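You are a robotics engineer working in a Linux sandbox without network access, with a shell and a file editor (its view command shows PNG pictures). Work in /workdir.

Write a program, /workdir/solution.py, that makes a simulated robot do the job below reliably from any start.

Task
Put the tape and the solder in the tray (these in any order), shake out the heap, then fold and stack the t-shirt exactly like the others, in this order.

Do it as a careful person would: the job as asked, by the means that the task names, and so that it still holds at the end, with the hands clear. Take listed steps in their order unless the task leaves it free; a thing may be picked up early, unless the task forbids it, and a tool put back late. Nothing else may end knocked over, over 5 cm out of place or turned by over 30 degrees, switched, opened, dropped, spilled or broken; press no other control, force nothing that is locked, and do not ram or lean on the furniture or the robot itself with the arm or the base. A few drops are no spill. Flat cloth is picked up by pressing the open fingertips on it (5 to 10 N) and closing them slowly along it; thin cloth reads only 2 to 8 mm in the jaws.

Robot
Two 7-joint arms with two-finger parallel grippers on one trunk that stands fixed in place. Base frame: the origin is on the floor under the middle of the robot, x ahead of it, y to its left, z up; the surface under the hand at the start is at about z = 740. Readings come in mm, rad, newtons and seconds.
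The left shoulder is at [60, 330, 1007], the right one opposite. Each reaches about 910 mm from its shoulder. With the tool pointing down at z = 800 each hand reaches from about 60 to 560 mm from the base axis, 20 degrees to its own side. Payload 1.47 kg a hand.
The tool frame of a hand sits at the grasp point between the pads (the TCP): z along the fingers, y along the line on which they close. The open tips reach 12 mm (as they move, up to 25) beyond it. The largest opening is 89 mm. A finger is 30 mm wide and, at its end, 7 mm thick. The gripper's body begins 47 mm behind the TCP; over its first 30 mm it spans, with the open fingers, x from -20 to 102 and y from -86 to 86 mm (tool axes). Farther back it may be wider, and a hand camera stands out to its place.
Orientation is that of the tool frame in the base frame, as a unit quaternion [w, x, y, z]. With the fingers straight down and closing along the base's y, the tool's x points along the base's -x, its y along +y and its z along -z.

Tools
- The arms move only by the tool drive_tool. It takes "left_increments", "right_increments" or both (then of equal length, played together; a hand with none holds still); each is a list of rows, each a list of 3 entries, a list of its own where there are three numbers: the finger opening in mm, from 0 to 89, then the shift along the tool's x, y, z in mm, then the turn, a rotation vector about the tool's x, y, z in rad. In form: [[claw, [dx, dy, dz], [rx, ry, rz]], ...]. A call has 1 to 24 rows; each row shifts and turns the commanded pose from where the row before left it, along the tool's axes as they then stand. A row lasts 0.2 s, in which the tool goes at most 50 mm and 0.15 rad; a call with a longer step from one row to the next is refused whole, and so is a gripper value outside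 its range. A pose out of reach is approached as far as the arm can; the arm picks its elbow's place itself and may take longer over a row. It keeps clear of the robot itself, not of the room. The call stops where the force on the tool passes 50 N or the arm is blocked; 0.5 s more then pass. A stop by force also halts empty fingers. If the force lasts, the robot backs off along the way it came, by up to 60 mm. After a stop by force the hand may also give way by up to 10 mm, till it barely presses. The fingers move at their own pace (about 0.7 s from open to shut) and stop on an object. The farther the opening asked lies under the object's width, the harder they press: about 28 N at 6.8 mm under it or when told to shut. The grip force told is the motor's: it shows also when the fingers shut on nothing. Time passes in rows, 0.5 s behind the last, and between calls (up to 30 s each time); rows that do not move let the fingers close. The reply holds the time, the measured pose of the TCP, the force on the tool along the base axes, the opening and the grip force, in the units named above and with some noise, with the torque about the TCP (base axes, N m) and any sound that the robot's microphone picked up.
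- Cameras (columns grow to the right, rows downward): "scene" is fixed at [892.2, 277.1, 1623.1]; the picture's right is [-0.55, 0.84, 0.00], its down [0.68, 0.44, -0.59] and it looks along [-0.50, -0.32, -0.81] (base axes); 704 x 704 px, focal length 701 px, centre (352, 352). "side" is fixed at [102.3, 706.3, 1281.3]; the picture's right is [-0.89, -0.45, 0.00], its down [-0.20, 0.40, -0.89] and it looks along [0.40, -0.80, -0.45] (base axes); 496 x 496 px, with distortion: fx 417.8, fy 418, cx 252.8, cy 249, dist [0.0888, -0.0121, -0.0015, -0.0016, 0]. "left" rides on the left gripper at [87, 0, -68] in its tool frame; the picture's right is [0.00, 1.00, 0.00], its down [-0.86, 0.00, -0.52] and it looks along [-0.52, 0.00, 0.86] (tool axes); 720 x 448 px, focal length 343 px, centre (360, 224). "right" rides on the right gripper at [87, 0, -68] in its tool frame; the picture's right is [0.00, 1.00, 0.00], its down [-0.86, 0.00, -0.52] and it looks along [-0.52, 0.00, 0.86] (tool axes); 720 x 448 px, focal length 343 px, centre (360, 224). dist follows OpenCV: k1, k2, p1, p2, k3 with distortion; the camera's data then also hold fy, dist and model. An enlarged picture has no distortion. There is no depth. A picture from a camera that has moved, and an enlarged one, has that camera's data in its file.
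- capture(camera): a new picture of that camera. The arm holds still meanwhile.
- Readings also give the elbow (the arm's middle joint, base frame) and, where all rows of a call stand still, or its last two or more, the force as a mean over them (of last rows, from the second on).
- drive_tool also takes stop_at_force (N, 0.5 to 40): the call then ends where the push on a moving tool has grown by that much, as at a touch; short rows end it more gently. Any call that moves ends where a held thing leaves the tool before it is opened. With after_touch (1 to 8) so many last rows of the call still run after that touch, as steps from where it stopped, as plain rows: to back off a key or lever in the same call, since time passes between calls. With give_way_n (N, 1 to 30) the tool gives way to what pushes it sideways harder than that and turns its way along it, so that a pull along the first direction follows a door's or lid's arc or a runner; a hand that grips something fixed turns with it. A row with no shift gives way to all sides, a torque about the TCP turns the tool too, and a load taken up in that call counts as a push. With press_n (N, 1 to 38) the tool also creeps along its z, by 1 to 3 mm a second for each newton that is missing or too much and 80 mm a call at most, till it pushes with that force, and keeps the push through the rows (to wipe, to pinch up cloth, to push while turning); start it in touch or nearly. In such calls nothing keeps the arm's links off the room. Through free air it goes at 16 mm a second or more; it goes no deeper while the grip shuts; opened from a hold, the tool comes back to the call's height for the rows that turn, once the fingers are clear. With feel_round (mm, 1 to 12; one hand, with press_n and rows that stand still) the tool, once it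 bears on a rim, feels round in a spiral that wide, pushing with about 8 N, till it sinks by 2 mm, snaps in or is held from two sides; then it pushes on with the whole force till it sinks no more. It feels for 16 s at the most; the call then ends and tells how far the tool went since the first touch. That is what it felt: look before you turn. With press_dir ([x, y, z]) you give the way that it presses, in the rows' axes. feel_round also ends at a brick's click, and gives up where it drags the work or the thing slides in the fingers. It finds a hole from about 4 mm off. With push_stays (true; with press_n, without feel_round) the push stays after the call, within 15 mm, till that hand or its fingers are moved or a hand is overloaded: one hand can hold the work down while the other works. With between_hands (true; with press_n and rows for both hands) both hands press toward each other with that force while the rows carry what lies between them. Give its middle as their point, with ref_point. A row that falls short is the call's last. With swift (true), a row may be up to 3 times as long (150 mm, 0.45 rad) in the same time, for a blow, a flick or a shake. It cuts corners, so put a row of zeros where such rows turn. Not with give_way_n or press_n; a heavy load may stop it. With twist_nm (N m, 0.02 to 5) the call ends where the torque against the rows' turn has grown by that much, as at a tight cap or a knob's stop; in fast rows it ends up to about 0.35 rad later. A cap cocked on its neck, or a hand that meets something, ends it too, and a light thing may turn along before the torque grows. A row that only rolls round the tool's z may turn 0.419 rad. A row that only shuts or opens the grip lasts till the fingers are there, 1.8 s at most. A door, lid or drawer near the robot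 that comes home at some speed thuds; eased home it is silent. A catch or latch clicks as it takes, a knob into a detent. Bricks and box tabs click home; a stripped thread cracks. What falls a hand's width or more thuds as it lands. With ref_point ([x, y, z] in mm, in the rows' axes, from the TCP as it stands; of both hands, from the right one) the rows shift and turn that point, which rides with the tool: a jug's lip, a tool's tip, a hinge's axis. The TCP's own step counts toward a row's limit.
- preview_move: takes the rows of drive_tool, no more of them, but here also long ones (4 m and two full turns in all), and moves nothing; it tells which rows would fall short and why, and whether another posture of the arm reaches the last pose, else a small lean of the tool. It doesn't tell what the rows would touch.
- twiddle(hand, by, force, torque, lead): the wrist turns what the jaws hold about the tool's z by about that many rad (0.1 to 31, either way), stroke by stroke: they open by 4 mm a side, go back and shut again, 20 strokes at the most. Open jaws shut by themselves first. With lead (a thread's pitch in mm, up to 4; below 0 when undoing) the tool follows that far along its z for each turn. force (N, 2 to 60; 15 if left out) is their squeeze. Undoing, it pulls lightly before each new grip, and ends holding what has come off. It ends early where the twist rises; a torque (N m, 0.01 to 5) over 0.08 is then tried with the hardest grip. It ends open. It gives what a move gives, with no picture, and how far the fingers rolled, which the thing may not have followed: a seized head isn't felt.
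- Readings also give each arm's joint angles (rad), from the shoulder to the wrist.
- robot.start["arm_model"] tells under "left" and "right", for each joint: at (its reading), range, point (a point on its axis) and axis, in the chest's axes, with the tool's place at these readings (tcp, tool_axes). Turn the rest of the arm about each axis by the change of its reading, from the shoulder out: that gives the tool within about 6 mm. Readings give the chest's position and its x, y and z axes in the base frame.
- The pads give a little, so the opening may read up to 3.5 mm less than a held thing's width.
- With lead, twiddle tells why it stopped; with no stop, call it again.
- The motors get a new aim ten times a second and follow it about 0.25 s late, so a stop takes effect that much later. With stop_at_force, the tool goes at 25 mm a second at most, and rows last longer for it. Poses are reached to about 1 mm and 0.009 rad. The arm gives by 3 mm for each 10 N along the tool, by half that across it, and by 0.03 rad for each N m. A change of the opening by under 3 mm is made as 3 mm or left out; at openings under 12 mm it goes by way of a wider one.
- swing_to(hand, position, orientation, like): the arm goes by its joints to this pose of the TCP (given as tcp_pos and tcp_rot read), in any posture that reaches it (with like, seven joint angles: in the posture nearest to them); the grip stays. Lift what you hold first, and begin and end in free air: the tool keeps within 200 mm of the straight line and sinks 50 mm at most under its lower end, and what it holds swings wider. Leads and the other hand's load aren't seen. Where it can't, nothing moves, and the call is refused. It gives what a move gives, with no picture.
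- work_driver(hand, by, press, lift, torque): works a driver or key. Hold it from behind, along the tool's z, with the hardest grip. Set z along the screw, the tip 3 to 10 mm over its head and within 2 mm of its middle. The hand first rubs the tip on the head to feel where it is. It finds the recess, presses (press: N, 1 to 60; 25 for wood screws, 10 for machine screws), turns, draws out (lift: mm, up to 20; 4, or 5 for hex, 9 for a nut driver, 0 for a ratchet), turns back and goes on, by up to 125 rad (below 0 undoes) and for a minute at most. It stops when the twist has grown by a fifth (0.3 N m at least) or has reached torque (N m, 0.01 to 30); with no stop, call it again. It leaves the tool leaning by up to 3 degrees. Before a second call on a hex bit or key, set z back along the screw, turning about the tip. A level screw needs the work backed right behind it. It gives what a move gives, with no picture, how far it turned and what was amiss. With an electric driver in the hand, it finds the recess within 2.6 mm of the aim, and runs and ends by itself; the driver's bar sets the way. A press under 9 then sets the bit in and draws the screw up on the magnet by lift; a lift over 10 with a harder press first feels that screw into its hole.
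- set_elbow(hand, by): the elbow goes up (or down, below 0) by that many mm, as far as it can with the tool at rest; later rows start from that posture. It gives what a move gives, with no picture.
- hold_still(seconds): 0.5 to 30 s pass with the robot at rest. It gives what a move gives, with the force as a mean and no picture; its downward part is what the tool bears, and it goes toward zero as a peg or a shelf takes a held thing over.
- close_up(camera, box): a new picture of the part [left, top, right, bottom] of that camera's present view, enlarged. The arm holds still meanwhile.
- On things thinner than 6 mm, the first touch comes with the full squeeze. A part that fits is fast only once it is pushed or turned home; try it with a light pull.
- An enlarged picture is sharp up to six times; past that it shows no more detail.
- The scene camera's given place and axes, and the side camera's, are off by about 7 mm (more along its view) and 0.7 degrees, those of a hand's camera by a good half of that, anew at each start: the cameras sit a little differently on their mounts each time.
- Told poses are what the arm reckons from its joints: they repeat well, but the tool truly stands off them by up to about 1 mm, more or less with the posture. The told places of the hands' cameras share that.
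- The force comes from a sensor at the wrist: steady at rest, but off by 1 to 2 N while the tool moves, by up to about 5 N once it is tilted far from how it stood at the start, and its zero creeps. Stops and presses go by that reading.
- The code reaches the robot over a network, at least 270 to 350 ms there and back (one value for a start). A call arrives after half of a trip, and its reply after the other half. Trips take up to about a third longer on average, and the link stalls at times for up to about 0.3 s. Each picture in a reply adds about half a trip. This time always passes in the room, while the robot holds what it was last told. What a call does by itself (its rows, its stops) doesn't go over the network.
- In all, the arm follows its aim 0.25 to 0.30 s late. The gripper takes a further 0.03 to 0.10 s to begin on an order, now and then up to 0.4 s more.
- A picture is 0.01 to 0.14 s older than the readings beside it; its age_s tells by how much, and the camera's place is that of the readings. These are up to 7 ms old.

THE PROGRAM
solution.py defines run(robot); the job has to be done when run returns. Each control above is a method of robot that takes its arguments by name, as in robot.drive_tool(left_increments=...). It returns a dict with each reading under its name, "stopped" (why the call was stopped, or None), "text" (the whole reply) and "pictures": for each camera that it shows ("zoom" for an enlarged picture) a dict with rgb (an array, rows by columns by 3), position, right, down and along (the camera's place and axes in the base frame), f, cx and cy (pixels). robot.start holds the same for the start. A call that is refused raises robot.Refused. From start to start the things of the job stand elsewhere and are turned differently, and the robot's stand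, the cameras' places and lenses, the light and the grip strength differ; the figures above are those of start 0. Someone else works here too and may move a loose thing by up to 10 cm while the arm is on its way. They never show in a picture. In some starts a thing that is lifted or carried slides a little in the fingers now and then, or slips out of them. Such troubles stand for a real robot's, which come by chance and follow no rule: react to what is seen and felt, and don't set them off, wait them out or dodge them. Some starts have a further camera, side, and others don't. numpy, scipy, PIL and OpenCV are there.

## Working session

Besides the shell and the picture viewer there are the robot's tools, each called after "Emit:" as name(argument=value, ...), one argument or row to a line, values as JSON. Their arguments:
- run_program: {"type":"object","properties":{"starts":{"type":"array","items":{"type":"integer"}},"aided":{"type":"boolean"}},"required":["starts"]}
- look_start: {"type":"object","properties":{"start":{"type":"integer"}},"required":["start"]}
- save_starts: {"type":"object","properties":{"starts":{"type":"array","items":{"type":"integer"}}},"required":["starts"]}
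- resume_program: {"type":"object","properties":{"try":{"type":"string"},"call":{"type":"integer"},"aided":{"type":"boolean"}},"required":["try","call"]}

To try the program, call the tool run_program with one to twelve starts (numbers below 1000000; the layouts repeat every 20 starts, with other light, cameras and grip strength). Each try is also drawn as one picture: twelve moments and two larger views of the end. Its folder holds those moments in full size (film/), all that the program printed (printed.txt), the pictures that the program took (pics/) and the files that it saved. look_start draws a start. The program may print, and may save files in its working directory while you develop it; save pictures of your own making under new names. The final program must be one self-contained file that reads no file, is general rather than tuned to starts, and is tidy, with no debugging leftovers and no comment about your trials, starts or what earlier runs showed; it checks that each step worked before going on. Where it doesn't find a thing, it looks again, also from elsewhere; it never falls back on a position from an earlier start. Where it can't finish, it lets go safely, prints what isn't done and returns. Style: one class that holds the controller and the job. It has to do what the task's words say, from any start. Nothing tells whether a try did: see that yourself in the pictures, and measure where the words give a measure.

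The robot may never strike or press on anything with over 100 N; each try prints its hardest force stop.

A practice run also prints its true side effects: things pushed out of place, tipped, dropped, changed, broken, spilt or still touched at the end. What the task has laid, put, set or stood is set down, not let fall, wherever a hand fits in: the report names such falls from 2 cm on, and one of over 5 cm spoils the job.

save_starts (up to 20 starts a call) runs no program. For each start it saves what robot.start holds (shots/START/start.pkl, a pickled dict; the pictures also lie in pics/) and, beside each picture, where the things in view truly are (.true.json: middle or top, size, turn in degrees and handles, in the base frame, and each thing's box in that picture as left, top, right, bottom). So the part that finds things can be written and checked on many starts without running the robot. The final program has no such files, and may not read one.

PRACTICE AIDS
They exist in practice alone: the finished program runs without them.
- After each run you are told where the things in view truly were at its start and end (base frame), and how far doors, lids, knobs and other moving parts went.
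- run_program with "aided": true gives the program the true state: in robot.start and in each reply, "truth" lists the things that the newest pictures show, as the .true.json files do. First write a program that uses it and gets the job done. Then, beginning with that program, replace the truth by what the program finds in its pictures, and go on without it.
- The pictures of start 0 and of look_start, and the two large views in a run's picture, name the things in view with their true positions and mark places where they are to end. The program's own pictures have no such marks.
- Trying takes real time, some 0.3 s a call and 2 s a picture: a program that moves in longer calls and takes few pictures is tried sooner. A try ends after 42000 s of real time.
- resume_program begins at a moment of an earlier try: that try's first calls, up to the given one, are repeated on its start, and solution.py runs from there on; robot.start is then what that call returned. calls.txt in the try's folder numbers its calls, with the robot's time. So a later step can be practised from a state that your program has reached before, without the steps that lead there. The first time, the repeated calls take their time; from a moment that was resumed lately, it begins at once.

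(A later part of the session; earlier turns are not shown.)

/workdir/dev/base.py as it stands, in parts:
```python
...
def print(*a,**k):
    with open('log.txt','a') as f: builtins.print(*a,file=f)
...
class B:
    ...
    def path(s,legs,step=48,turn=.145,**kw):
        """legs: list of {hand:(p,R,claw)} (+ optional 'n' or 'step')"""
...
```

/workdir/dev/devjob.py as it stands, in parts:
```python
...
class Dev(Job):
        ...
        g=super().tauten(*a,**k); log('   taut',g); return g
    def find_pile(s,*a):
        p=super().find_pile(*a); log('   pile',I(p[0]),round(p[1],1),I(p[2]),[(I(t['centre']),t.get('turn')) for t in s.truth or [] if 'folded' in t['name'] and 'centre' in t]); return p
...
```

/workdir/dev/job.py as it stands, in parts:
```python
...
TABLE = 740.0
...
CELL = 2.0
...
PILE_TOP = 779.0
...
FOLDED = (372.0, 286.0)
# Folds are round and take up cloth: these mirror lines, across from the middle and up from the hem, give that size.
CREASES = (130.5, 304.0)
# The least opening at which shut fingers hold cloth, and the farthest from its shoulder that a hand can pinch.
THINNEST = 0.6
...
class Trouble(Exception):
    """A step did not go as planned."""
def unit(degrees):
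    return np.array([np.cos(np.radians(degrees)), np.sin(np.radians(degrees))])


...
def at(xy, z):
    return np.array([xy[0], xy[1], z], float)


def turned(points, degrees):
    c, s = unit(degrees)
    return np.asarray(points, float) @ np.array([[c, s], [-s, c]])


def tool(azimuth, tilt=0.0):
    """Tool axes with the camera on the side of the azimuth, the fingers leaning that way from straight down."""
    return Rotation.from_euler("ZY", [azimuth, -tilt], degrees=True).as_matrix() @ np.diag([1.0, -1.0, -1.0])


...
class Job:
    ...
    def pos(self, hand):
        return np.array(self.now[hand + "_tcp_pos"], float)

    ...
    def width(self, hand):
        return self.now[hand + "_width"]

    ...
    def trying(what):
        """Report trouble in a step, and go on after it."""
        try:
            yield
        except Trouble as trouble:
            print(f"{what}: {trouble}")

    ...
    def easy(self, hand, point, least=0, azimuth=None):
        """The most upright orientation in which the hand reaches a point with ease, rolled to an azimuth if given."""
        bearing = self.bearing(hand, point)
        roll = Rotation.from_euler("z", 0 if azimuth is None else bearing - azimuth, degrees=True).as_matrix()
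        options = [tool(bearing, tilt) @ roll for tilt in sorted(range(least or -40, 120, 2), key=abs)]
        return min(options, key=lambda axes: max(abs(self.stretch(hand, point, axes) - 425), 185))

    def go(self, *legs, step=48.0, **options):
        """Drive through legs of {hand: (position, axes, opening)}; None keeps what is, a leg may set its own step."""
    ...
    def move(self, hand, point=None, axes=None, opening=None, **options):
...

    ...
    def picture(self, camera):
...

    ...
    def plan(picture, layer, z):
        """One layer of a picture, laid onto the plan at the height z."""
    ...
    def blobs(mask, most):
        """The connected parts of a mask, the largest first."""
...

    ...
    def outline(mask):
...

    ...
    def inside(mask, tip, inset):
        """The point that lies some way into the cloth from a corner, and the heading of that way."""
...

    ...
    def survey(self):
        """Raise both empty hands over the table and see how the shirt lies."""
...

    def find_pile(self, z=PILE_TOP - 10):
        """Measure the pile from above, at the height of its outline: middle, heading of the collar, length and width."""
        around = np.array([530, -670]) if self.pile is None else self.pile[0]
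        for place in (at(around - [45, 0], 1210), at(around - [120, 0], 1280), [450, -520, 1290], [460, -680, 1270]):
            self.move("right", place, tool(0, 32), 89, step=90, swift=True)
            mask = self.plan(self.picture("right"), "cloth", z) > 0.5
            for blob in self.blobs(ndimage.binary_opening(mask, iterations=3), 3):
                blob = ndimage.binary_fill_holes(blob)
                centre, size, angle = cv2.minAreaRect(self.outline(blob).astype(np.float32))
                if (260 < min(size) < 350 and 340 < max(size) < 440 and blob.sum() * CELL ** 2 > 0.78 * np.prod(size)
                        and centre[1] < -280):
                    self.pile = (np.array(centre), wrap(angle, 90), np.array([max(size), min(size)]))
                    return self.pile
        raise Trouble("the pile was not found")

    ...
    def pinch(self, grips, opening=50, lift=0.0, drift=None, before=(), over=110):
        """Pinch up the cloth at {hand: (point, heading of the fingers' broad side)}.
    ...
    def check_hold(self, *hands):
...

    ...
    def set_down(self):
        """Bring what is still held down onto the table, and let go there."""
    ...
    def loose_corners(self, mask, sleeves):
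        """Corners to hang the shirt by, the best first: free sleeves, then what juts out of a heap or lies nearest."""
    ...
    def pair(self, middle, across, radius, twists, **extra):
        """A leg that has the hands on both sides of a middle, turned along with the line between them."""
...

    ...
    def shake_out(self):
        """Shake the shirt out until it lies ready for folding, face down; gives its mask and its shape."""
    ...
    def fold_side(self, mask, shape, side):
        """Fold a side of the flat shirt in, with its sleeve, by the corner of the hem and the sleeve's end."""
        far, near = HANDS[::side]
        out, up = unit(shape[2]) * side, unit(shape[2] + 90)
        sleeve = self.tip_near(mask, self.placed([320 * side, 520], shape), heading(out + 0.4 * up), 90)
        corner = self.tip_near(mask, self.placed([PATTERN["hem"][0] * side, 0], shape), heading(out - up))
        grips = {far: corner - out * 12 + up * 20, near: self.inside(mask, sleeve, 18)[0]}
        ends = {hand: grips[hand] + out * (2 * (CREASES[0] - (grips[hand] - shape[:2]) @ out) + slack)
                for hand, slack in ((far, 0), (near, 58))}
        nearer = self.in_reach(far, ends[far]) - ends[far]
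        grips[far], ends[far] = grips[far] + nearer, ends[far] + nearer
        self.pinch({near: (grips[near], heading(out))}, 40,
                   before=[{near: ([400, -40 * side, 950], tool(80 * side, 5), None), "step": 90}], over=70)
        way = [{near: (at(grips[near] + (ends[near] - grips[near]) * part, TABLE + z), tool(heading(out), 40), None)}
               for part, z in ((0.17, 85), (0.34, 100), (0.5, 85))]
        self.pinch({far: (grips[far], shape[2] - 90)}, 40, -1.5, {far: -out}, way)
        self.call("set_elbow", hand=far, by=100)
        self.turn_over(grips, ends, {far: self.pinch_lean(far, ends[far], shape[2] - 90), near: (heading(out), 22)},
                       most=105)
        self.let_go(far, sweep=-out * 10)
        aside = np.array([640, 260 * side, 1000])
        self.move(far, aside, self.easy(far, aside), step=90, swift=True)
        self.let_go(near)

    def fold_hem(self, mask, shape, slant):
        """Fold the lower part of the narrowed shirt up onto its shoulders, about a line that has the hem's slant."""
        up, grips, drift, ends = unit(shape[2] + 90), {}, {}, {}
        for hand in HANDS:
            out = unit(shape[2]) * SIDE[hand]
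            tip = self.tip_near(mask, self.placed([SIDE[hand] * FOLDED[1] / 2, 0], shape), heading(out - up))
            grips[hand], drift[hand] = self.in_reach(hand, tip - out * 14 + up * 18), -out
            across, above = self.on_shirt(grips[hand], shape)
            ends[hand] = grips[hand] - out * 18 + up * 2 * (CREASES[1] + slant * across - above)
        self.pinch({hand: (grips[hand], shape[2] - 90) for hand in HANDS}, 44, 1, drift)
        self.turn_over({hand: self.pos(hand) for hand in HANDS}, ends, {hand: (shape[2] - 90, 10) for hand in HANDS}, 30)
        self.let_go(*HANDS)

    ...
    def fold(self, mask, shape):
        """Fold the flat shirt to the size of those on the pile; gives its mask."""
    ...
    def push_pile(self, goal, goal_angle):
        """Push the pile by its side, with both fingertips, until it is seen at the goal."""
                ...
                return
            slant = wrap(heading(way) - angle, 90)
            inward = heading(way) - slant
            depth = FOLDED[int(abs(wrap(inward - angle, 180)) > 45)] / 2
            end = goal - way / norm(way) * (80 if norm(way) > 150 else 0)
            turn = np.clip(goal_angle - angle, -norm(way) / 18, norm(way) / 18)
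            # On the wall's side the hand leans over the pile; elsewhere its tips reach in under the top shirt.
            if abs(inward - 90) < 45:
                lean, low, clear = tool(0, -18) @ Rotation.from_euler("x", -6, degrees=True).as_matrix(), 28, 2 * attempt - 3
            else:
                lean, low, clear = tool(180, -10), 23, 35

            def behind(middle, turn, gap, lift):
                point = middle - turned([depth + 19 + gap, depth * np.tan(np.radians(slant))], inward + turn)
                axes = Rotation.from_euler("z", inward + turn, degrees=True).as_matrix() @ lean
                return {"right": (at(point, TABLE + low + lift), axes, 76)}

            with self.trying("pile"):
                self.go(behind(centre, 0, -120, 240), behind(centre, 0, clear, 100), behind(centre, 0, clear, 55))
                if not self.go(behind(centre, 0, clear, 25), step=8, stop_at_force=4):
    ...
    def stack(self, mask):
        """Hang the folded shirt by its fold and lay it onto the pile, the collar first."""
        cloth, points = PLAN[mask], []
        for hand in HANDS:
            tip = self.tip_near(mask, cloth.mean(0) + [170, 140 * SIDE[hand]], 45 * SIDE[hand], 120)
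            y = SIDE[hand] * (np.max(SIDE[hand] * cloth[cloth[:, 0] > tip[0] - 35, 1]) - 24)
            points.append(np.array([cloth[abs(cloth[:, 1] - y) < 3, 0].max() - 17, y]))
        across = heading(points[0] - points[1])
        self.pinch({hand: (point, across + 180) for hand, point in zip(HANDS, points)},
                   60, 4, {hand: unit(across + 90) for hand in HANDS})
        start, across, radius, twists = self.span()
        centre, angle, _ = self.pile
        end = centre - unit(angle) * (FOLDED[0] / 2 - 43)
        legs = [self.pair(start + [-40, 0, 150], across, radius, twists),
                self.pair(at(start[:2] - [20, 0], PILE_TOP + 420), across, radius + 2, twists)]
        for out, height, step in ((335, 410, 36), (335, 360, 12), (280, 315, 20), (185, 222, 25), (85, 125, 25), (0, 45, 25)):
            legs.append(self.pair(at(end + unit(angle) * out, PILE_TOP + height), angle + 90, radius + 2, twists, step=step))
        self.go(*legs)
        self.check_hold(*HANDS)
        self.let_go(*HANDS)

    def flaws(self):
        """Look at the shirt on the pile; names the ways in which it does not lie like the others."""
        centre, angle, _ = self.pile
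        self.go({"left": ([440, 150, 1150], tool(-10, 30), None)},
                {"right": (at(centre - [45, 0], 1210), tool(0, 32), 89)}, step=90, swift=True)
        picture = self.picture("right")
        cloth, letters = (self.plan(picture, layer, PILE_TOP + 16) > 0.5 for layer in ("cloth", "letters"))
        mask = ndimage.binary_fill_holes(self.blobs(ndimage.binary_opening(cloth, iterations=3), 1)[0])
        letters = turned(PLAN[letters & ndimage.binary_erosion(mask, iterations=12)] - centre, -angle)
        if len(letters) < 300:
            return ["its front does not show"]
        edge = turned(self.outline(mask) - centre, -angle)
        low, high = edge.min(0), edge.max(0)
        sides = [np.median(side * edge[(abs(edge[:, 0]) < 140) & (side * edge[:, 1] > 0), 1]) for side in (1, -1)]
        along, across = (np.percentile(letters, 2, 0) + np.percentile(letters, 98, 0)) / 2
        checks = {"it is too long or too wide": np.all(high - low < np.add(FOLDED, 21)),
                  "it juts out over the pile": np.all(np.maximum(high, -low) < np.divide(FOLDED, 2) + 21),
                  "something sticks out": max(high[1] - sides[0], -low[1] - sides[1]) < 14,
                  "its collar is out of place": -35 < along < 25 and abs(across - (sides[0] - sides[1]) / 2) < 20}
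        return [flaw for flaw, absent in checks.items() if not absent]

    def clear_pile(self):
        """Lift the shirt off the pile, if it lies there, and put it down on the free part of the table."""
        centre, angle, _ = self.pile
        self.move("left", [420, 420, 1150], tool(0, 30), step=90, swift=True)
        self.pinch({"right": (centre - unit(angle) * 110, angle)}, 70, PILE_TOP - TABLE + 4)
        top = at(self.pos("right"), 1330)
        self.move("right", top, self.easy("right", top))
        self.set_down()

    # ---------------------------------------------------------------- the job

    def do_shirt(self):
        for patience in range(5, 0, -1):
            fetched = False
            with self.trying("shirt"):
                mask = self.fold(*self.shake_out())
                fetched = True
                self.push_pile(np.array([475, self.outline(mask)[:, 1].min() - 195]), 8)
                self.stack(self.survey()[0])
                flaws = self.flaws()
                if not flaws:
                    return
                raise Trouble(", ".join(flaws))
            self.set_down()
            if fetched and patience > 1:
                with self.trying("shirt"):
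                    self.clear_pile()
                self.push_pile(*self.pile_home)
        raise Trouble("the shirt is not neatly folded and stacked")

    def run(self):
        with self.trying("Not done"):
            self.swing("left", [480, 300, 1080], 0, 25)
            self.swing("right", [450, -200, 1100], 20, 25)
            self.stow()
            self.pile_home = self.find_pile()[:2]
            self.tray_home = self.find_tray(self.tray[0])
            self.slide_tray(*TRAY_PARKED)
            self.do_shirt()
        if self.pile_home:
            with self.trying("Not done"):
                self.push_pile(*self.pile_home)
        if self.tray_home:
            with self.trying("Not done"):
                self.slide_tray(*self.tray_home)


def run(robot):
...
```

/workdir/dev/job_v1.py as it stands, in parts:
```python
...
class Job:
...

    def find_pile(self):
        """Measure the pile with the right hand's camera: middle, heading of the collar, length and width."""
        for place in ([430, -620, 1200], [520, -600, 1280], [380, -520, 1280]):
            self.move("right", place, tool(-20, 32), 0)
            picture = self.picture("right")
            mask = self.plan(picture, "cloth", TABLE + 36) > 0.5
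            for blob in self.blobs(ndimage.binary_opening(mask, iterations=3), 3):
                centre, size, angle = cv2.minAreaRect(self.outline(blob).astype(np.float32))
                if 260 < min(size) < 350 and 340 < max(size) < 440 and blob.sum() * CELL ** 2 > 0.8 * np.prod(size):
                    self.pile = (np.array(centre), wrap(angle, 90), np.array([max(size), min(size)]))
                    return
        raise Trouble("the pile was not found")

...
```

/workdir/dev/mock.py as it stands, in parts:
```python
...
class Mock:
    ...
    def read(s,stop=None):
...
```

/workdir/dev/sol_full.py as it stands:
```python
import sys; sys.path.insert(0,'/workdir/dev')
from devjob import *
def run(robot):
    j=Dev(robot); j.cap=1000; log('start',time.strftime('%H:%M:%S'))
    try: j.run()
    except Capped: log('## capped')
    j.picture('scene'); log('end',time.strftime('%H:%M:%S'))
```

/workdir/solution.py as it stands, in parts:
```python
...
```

View /workdir/runs/037_start5/film.png

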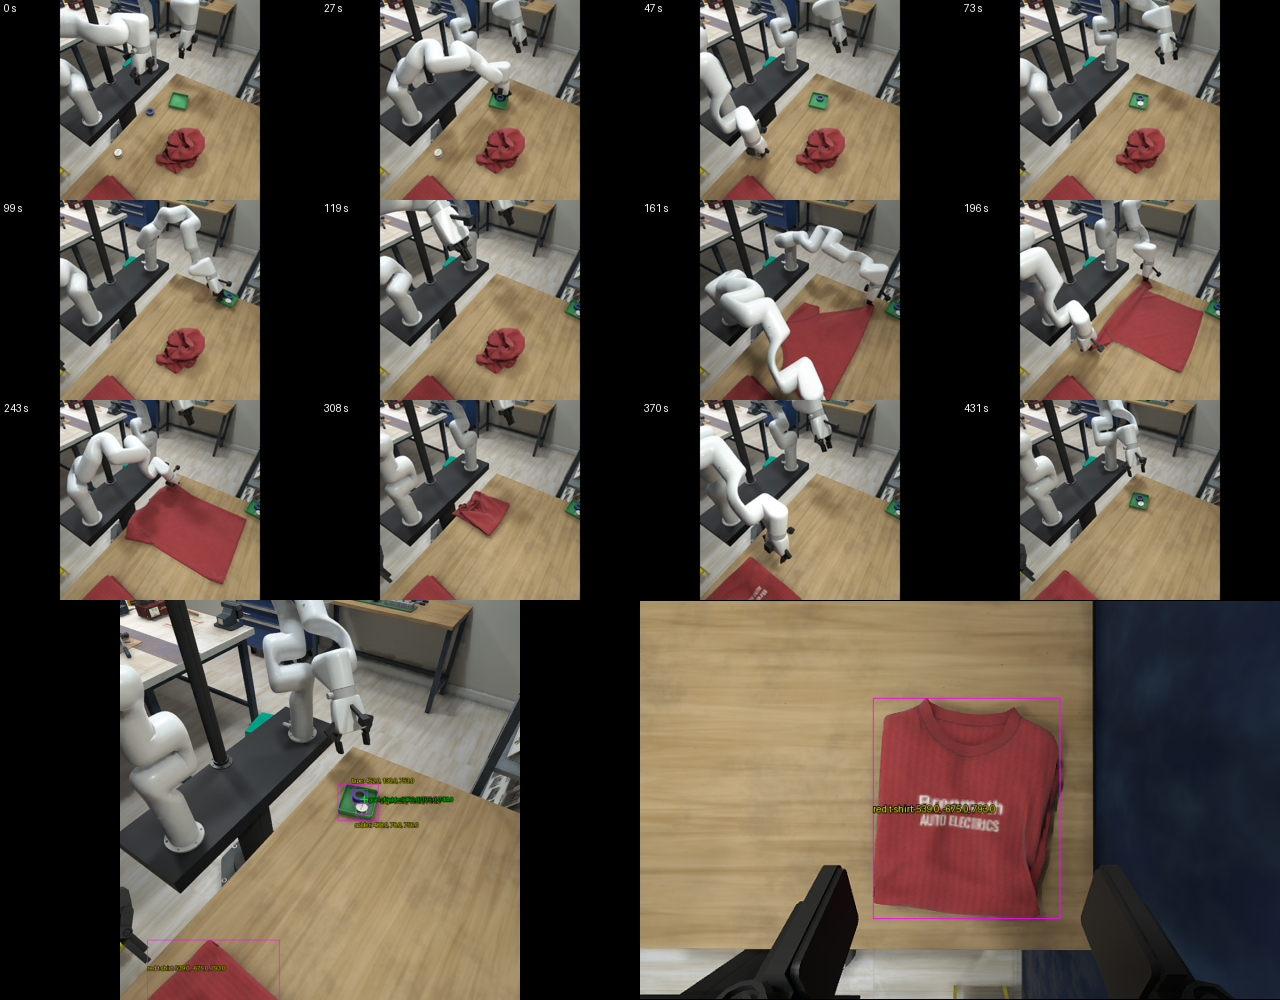

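```bash
cd /workdir; python3 dev/neat.py 037 035 2>&1 | cut -c1-260; cat dev/over.py
```

```text
runs/035_start17 failed IndexError('list index out of range')
037_start1 head 92.5 hem -2.5 fold -0.7@348 mid [-1,-1,-2,-3,1] w [238,258,271,273,267] pack [-3,-4,-1] [282,281,271] => tilt -0.2 print [-9,43] far 164 near 186 L [201,207] R [115,122] rect [330,349]
037_start1 head 91.3 hem -0.9 fold -5.3@351 mid [13,7,-3,-11,-16] w [256,278,296,298,294] pack [-11,-12,-13] [304,312,308] => tilt -2.8 print [19,-5] far 181 near 183 L [152,156] R [154,159] rect [312,365]
037_start10 head 91.0 hem 0.2 fold 7.0@357 mid [-23,-16,-11,-11,-12] w [270,280,276,264,242] pack [-2,-12,-25] [276,288,276] => tilt -1.0 print [0,0] far 171 near 171 L [132,135] R [132,134] rect [269,342]
037_start10 head 90.3 hem -0.0 fold 5.3@349 mid [-18,-13,-11,-7,-2] w [242,264,274,272,262] pack [-11,-7,-6] [282,276,278] => tilt 4.8 print [12,23] far 180 near 181 L [148,154] R [147,163] rect [315,360]
037_start11 head 91.2 hem 0.4 fold 2.2@360 mid [1,0,-1,-1,-3] w [240,256,268,256,258] pack [-2,-4,-4] [276,280,268] => tilt 1.6 print [2,1] far 168 near 177 L [137,142] R [137,143] rect [281,346]
037_start13 head 91.3 hem 0.5 fold 0.3@359 mid [-7,-8,-11,-11,-5] w [232,256,272,270,252] pack [-11,-11,-5] [288,272,252] => tilt 0.0 print [0,0] far 168 near 169 L [133,219] R [130,133] rect [337,352]
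037_start15 head 91.4 hem -0.2 fold -2.4@358 mid [-3,-4,-4,3,8] w [228,246,260,272,288] pack [-10,1,5] [272,278,290] => tilt -3.0 print [4,4] far 170 near 182 L [139,144] R [137,140] rect [284,351]
037_start17 head 91.2 hem 0.5 fold 5.9@353 mid [6,-1,-7,-8,-7] w [214,252,262,260,252] pack [-2,-4,-9] [270,266,256] => tilt 4.8 print [23,9] far 187 near 168 L [135,138] R [143,158] rect [296,355]
037_start18 head 92.3 hem -1.2 fold -0.2@361 mid [-11,-12,-13,-12,-9] w [238,259,271,262,257] pack [-17,-15,-11] [282,272,264] => tilt 0.8 print [8,14] far 170 near 190 L [142,145] R [141,150] rect [293,360]
037_start19 head 93.5 hem -1.9 fold 1.5@354 mid [-14,-10,-11,-10,-8] w [230,262,275,265,241] pack [-16,-16,-9] [289,280,255] => tilt 4.2 print [17,22] far 181 near 178 L [136,142] R [142,151] rect [291,358]
037_start19 head 93.4 hem -1.0 fold 1.6@352 mid [-1,-6,-8,-3,8] w [247,270,287,285,281] pack [-4,-2,5] [291,289,283] => tilt 4.4 print [6,18] far 170 near 180 L [151,161] R [144,151] rect [312,349]
037_start4 head 91.5 hem 0.8 fold 3.6@356 mid [-10,-8,-10,-4,3] w [230,254,268,262,258] pack [-6,-2,-9] [280,284,278] => tilt 0.6 print [0,2] far 172 near 173 L [135,138] R [131,136] rect [273,345]
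037_start4 head 91.4 hem 1.4 fold 0.6@355 mid [-14,-12,-13,-13,-14] w [228,254,266,260,260] pack [-16,-19,-13] [272,274,268] => tilt 4.2 print [14,17] far 177 near 187 L [143,150] R [144,151] rect [302,360]
037_start5 head 90.4 hem -0.4 fold 0.9@350 mid [7,2,-1,2,5] w [242,266,278,270,258] pack [0,3,4] [290,276,260] => tilt -1.0 print [10,2] far 180 near 178 L [142,145] R [148,159] rect [306,356]
037_start6 head 92.0 hem -0.7 fold -0.4@347 mid [13,7,-4,-7,-3] w [246,272,282,265,238] pack [0,2,3] [295,280,254] => tilt 1.6 print [16,-2] far 181 near 183 L [137,143] R [147,152] rect [291,367]
037_start9 head 90.6 hem 1.1 fold -0.0@362 mid [0,-4,-4,-8,-8] w [252,276,282,286,280] pack [-8,-9,-12] [300,296,284] => tilt -1.0 print [-10,0] far 172 near 189 L [139,150] R [159,170] rect [311,366]
037_start9 head 89.7 hem 1.1 fold 6.7@355 mid [-5,-3,-3,-4,0] w [250,264,276,272,268] pack [1,-3,1] [286,278,274] => tilt 5.0 print [8,14] far 186 near 182 L [141,149] R [142,147] rect [294,367]
"""over.py out  pile_pic shirt_pic [more pairs]: shirt picture in the pile's frame with the pile's outline"""
import sys; sys.path.insert(0,'/workdir/dev')
from show import *
def frame_view(p,c,a,z,s=0.8):
    u,v=np.meshgrid(np.arange(220,-220,-s),np.arange(250,-250,-s)); P=c+turned(np.stack([v,u],-1),a)
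    ray=np.dstack([P,np.full(P.shape[:2],z)])-np.array(p['position']); d=ray@np.array(p['along'])
    mx=p['f']*(ray@np.array(p['right']))/d+p['cx']-.5; my=p['f']*(ray@np.array(p['down']))/d+p['cy']-.5
    return cv2.remap(p['rgb'],mx.astype(np.float32),my.astype(np.float32),cv2.INTER_CUBIC)[...,::-1].copy()
def pile_of(j,p,z=769):
    best=None
    for blob in j.blobs(ndimage.binary_opening(j.plan(p,'cloth',z)>.5,iterations=3),3):
        c,s,a=cv2.minAreaRect(j.outline(blob).astype(np.float32))
        if 260<min(s)<350 and 340<max(s)<440: return np.array(c),wrap(a,90),np.array([max(s),min(s)])
def overlay(f0,f1,z=785):
    j=Job(Fake()); p0,p1=(j.sorted_colours(load(f),'right') for f in (f0,f1)); c,a,sz=pile_of(j,p0)
    im=frame_view(p1,c,a,z); im=np.clip((im/255.)**1.15*330,0,255).astype(np.uint8)
    for m,col in ((0,(255,255,0)),(15,(0,255,255)),(-25,(255,128,0))):
        h=sz/2+m; cv2.rectangle(im,(int((220-h[1])/.8),int((250-h[0])/.8)),(int((220+h[1])/.8),int((250+h[0])/.8)),col,1)
    return im,sz
if __name__=='__main__':
    ims=[];labs=[]
    for f0,f1 in zip(sys.argv[2::2],sys.argv[3::2]):
        im,sz=overlay(f0,f1); ims.append(im); labs.append(f1[5:-4]+str(np.round(sz)))
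    cv2.imwrite(sys.argv[1],mont(ims,3,None,labs))
```

```bash
cd /workdir; cp dev/job.py dev/job_v8.py; python3 - <<'E'
s=open('dev/job.py').read()
def rep(a,b):
    global s
    assert s.count(a)==1,(s.count(a),a)
    s=s.replace(a,b)
rep('''# Folds are round and take up cloth: these mirror lines, across from the middle and up from the hem, give that size.
CREASES = (130.5, 304.0)
''','''# Folds are round and take up cloth: these mirror lines, from the shirt's middle and from its hem, give that size.
SIDE_CREASE = {1: 134.5, -1: 122.5}
HEM_CREASE = 294.0
''')
rep('(CREASES[0] - (grips','(SIDE_CREASE[side] - (grips')
rep('(CREASES[1] + slant','(HEM_CREASE + slant')
rep('''    def find_pile(self, z=PILE_TOP - 10):
        """Measure the pile from above, at the height of its outline: middle, heading of the collar, length and width."""
''','''    def find_pile(self):
        """Measure the pile from above: its middle, the heading of its collar, its length and width."""
''')
rep('''self.plan(self.picture("right"), "cloth", z) > 0.5
            for blob in self.blobs(ndimage.binary_opening(mask, iterations=3), 3):''','''self.plan(self.picture("right"), "cloth", PILE_TOP - 10) > 0.5
            for blob in self.blobs(ndimage.binary_opening(mask, iterations=3), 3):''')
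rep('''                lean, low, clear = tool(0, -18) @ Rotation.from_euler("x", -6, degrees=True).as_matrix(), 28, 2 * attempt - 3
            else:
                lean, low, clear = tool(180, -10), 23, 35
''','''                lean = tool(0, -18) @ Rotation.from_euler("x", -6, degrees=True).as_matrix()
                low, contact, clear = 28, 5, 11 + 2 * attempt
            else:
                lean = tool(180, -10)
                low, contact, clear = 23, 13, 41
''')
rep('turned([depth + 19 + gap,','turned([depth + contact + gap,')
rep('''        for out, height, step in ((335, 410, 36), (335, 360, 12), (280, 315, 20), (185, 222, 25), (85, 125, 25), (0, 45, 25)):
            legs.append(self.pair(at(end + unit(angle) * out, PILE_TOP + height), angle + 90, radius + 2, twists, step=step))
''','''        # The shirt lands turned over, so a slant of its fold is mirrored.
        landing = angle + 90 - 0.65 * (across - 90)
        for out, height, step in ((335, 410, 36), (335, 360, 12), (280, 315, 20), (185, 222, 25), (85, 125, 25), (0, 45, 25)):
            legs.append(self.pair(at(end + unit(angle) * out, PILE_TOP + height), landing, radius + 2, twists, step=step))
''')
rep('''        checks = {"it is too long or too wide": np.all(high - low < np.add(FOLDED, 21)),
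                  "it juts out over the pile": np.all(np.maximum(high, -low) < np.divide(FOLDED, 2) + 21),
''','''        checks = {"it is not the size of the others": np.all(abs(high - low - FOLDED) < 21),
                  "its edges are not over theirs": np.all(abs(np.array([high, -low]) - np.divide(FOLDED, 2)) < 21),
''')
a=s.index('    def clear_pile(self):'); b=s.index('    def run(self):')
s=s[:a]+'''    def clear_pile(self):
        """Lift the shirt off the pile, or away from its side, and put it down on the free part of the table."""
        centre, angle, _ = self.pile
        grip, lift = (centre - unit(angle) * 110, angle), PILE_TOP - TABLE + 4
        with self.trying("on the table"):
            mask, _ = self.survey()
            if mask.sum() * CELL ** 2 > 20000:
                grip, lift = self.inside(mask, self.loose_corners(mask, [])[0], 20), 0
        self.move("left", [420, 420, 1150], tool(0, 30), step=90, swift=True)
        self.pinch({"right": grip}, 70, lift)
        self.go(*({"right": (point, self.easy("right", point), None)}
                  for point in (at(self.pos("right"), 1050), at(self.pos("right"), 1330), np.array([480, -60, 1480]))))
        self.check_hold("right")
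        self.set_down()

    # ---------------------------------------------------------------- the job

    def do_shirt(self):
        """Shake out, fold and stack the shirt, starting over until it lies neatly on the pile."""
        fetched = False
        for _ in range(6):
            with self.trying("shirt"):
                if fetched:
                    self.clear_pile()
                    self.push_pile(*self.pile_home)
                    fetched = False
                mask = self.fold(*self.shake_out())
                fetched = True
                self.push_pile(np.array([475, self.outline(mask)[:, 1].min() - 195]), 8)
                self.stack(self.survey()[0])
                flaws = self.flaws()
                if not flaws:
                    return
                raise Trouble(", ".join(flaws))
            self.set_down()
        raise Trouble("the shirt is not neatly folded and stacked")

'''+s[b:]
open('dev/job.py','w').write(s)
E
grep -n "CREASES" dev/*.py | grep -v job_v; python3 -c "
import sys; sys.path.insert(0,'dev'); import job"; grep -n "stack/\|push_pile\|pile \[" runs/040_start0/log.txt | cut -c1-200 | head -30
```

```text
52:   pile [521, -697] 6.6 [357, 283] [([522, -691, 769], None)]
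56:   pile [522, -697] 6.9 [358, 282] [([522, -691, 769], None)]
57:52 run/push_pile 19 r71(+3) c84.5  r[546,-855,823] w76.2 F[0,0,0] q[1.7,-1.2,-2.0,1.3,-1.3,1.1,-1.9] 
58:53 run/push_pile 4 r72(+1) c86.6  r[545,-855,793] w76.2 F[0,0,0] q[1.7,-1.2,-2.0,1.3,-1.4,1.0,-1.9] 
59:54 run/push_pile 12 r76(+3) c89.8  r[534,-779,898] w76.2 F[0,0,0] q[1.5,-1.0,-1.9,1.6,-1.2,1.1,-1.8] 
62:   pile [512, -619] 7.8 [357, 286] [([512, -610, 769], None)]
63:57 run/push_pile 19 r81(+3) c96.9  r[537,-775,822] w76.2 F[0,0,0] q[1.6,-1.0,-2.0,1.7,-1.3,1.0,-1.7] 
64:58 run/push_pile 4 r82(+1) c99.0  r[537,-779,792] w76.2 F[0,0,0] q[1.6,-1.1,-2.0,1.6,-1.4,1.0,-1.7] 
65:59 run/push_pile 12 r85(+3) c102.2  r[522,-700,899] w76.2 F[0,0,0] q[1.4,-0.8,-1.8,1.9,-1.2,1.1,-1.6] 
68:   pile [495, -540] 9.9 [356, 286] [([497, -529, 769], None)]
71:   pile [496, -540] 9.9 [356, 287] [([497, -529, 769], None)]
72:64 run/push_pile 20 r92(+3) c111.1  r[463,-346,818] w76.2 F[0,-1,0] q[1.7,-0.5,-1.7,2.4,-0.9,0.9,-1.1] 
73:65 run/push_pile 4 r93(+1) c113.2  r[463,-346,788] w76.2 F[0,0,0] q[1.8,-0.5,-1.8,2.4,-1.0,0.8,-1.0] 
74:66 run/push_pile 12 r96(+3) c116.5  r[490,-436,893] w76.2 F[0,0,0] q[1.4,-0.4,-1.5,2.3,-0.7,1.0,-1.3] 
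77:   pile [511, -617] 8.0 [356, 282] [([513, -609, 769], None)]
78:69 run/push_pile 20 r102(+3) c124.5  r[487,-422,817] w76.2 F[0,0,0] q[1.7,-0.6,-1.8,2.3,-1.0,0.9,-1.2] 
79:70 run/push_pile 4 r104(+2) c127.4  r[486,-422,790] w76.2 F[0,0,0] q[1.7,-0.6,-1.9,2.3,-1.1,0.9,-1.1] 
80:71 run/push_pile 12 r107(+3) c130.6  r[503,-516,893] w76.2 F[0,0,0] q[1.4,-0.6,-1.6,2.1,-0.9,1.1,-1.4] 
83:   pile [525, -696] 8.1 [357, 281] [([527, -688, 769], None)]
86:   pile [526, -695] 7.9 [357, 282] [([527, -688, 769], None)]
87:76 run/push_pile 19 r114(+3) c141.1  r[552,-850,822] w76.2 F[1,0,0] q[1.7,-1.1,-2.1,1.3,-1.2,1.0,-1.9] 
88:77 run/push_pile 4 r116(+1) c143.2  r[552,-853,792] w76.2 F[0,0,0] q[1.7,-1.2,-2.1,1.3,-1.3,1.0,-1.9] 
89:78 run/push_pile 12 r119(+3) c146.6  r[537,-778,898] w76.2 F[0,0,0] q[1.6,-0.9,-1.9,1.6,-1.2,1.1,-1.8] 
92:   pile [513, -618] 8.1 [357, 283] [([514, -609, 769], None)]
93:81 run/push_pile 19 r124(+3) c153.7  r[540,-775,822] w76.2 F[0,0,0] q[1.6,-1.0,-2.1,1.6,-1.2,0.9,-1.8] 
94:82 run/push_pile 4 r126(+2) c155.9  r[540,-777,793] w76.2 F[0,0,0] q[1.6,-1.0,-2.1,1.6,-1.3,0.9,-1.7] 
95:83 run/push_pile 12 r129(+3) c159.2  r[525,-700,899] w76.2 F[1,0,-1] q[1.5,-0.7,-1.9,1.9,-1.1,1.0,-1.7] 
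98:   pile [498, -539] 8.1 [356, 284] [([500, -530, 769], None)]
101:   pile [499, -539] 7.9 [355, 285] [([500, -530, 769], None)]
102:88 run/push_pile 19 r137(+3) c168.1  r[470,-343,818] w76.2 F[0,0,0] q[1.9,-0.3,-1.8,2.4,-0.6,0.7,-1.2] 
```

```bash
cd /workdir; python3 - <<'E'
import re,glob,numpy as np
for d in sorted(glob.glob('runs/040_*')+glob.glob('runs/037_*')):
    E=[]
    for l in open(d+'/log.txt'):
        if l.startswith('   pile ['):
            n=[float(x) for x in re.findall(r"-?\d+\.?\d*",l)]
            if len(n)>=7: E.append([n[0]-n[5],n[1]-n[6],n[1],n[3],n[4]])
    E=np.array(E); 
    if len(E):
        near=E[E[:,2]>-560]
        print(d,len(E),np.round(np.median(E,0)),np.round(np.median(near,0)) if len(near) else '')
E
grep -h "stacked\|##" runs/037_*/log.txt | cut -c1-150
```

```text
runs/037_start1 12 [  -3.   -1. -608.  354.  281.] [   2.  -29. -402.  357.  336.]
runs/037_start10 11 [  -4.   -5. -642.  349.  275.] [  -4.   -4. -388.  354.  278.]
runs/037_start11 6 [  -2.    6. -640.  354.  282.] [  -2.    6. -372.  354.  282.]
runs/037_start13 3 [  -5.   -4. -692.  354.  280.] [  -5.   -4. -387.  354.  279.]
runs/037_start15 6 [  -7.    0. -668.  358.  286.] [  -7.    0. -362.  358.  285.]
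runs/037_start17 6 [  13.   -4. -648.  358.  290.] [  12.   -6. -375.  358.  290.]
runs/037_start18 6 [ -12.   -5. -662.  365.  291.] [ -11.   -4. -386.  366.  291.]
runs/037_start19 11 [  -4.   -2. -658.  346.  272.] [  -4.   -4. -392.  350.  276.]
runs/037_start4 11 [   0.   -1. -604.  361.  287.] [   1.   -1. -376.  361.  286.]
runs/037_start5 6 [  -4.   -5. -648.  360.  297.] [  -4.   -6. -382.  359.  296.]
runs/037_start6 6 [  -0.   -4. -638.  364.  288.] [  -1.   -3. -377.  365.  290.]
runs/037_start9 11 [  -1.   -4. -609.  360.  284.] [  -0.   -4. -359.  360.  283.]
runs/040_start0 13 [  -1.   -8. -618.  356.  283.] [  -2.  -10. -540.  356.  286.]
runs/040_start1 13 [  -3.   -1. -605.  356.  281.] [  -3.   -2. -530.  356.  286.]
runs/040_start10 13 [  -4.   -6. -625.  358.  284.] [  -4.   -8. -538.  358.  286.]
runs/040_start12 13 [   4.   -2. -626.  361.  286.] [   4.   -3. -532.  360.  289.]
runs/040_start13 13 [  -4.   -4. -610.  355.  280.] [  -4.   -5. -534.  356.  284.]
runs/040_start16 13 [  -1.   -4. -641.  356.  282.] [  -1.   -5. -535.  356.  286.]
runs/040_start17 10 [   7.   -4. -611.  352.  280.] [   7.   -4. -536.  353.  280.]
runs/040_start19 13 [  -4.   -4. -643.  355.  281.] [  -4.   -6. -535.  355.  284.]
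runs/040_start2 10 [   1.   -2. -636.  358.  284.] [   1.   -4. -536.  360.  288.]
runs/040_start5 11 [  -2.   -3. -608.  357.  281.] [  -2.   -3. -531.  357.  284.]
runs/040_start7 13 [  -5.   -4. -611.  358.  283.] [  -5.   -4. -535.  358.  285.]
runs/040_start9 10 [   0.   -6. -640.  362.  286.] [  -0.   -6. -537.  362.  290.]
## tape: stopped in row 6 (right hand): the held thing left the tool; the commanded pose is now the measured one
## tray: the fingers met something
## tray: the fingers met something
## stacked ['it is too long or too wide', 'it juts out over the pile']
## shirt: it is too long or too wide, it juts out over the pile
## stacked ['it is too long or too wide']
## shirt: it is too long or too wide
## capped
## shirt: the left hand fell short
## shirt: the right hand holds no cloth
## stacked ['it is too long or too wide', 'something sticks out', 'its collar is out of place']
## shirt: it is too long or too wide, something sticks out, its collar is out of place
## capped
## shirt: a side did not fold straight
## stacked []
## shirt: the left hand fell short
## setting down: the left hand fell short
## setting down: the left hand fell short
## shirt: the right hand holds no cloth
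## Not done: the pile was not found
## Not done: the pile was not found
## stacked []
## tape: the grip is empty
## stacked []
## shaking out: stopped in row 7 (left hand): the force on the tool passed its limit at 58 N (the readings are from after the stop); the commanded pos
## stacked []
## stacked ['its collar is out of place']
## shirt: its collar is out of place
## stacked ['it is too long or too wide']
## shirt: it is too long or too wide
## capped
## solder: stopped in row 12 (right hand): the held thing left the tool; the commanded pose is now the measured one
## shirt: the left hand fell short
## shirt: the right hand holds no cloth
## stacked []
## stacked []
## shaking out: the right hand fell short
## stacked []
## stacked ['it is too long or too wide', 'it juts out over the pile']
## shirt: it is too long or too wide, it juts out over the pile
## stacked []
```

```bash
cd /workdir; sed -i 's/def find_pile(s,\*a):/def find_pile(s,*a):/' dev/devjob.py; sed 's/j.cap=1000/j.cap=620/' dev/sol_full.py > solution.py; cat solution.py
```

```text
import sys; sys.path.insert(0,'/workdir/dev')
from devjob import *
def run(robot):
    j=Dev(robot); j.cap=620; log('start',time.strftime('%H:%M:%S'))
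    try: j.run()
    except Capped: log('## capped')
    j.picture('scene'); log('end',time.strftime('%H:%M:%S'))
```

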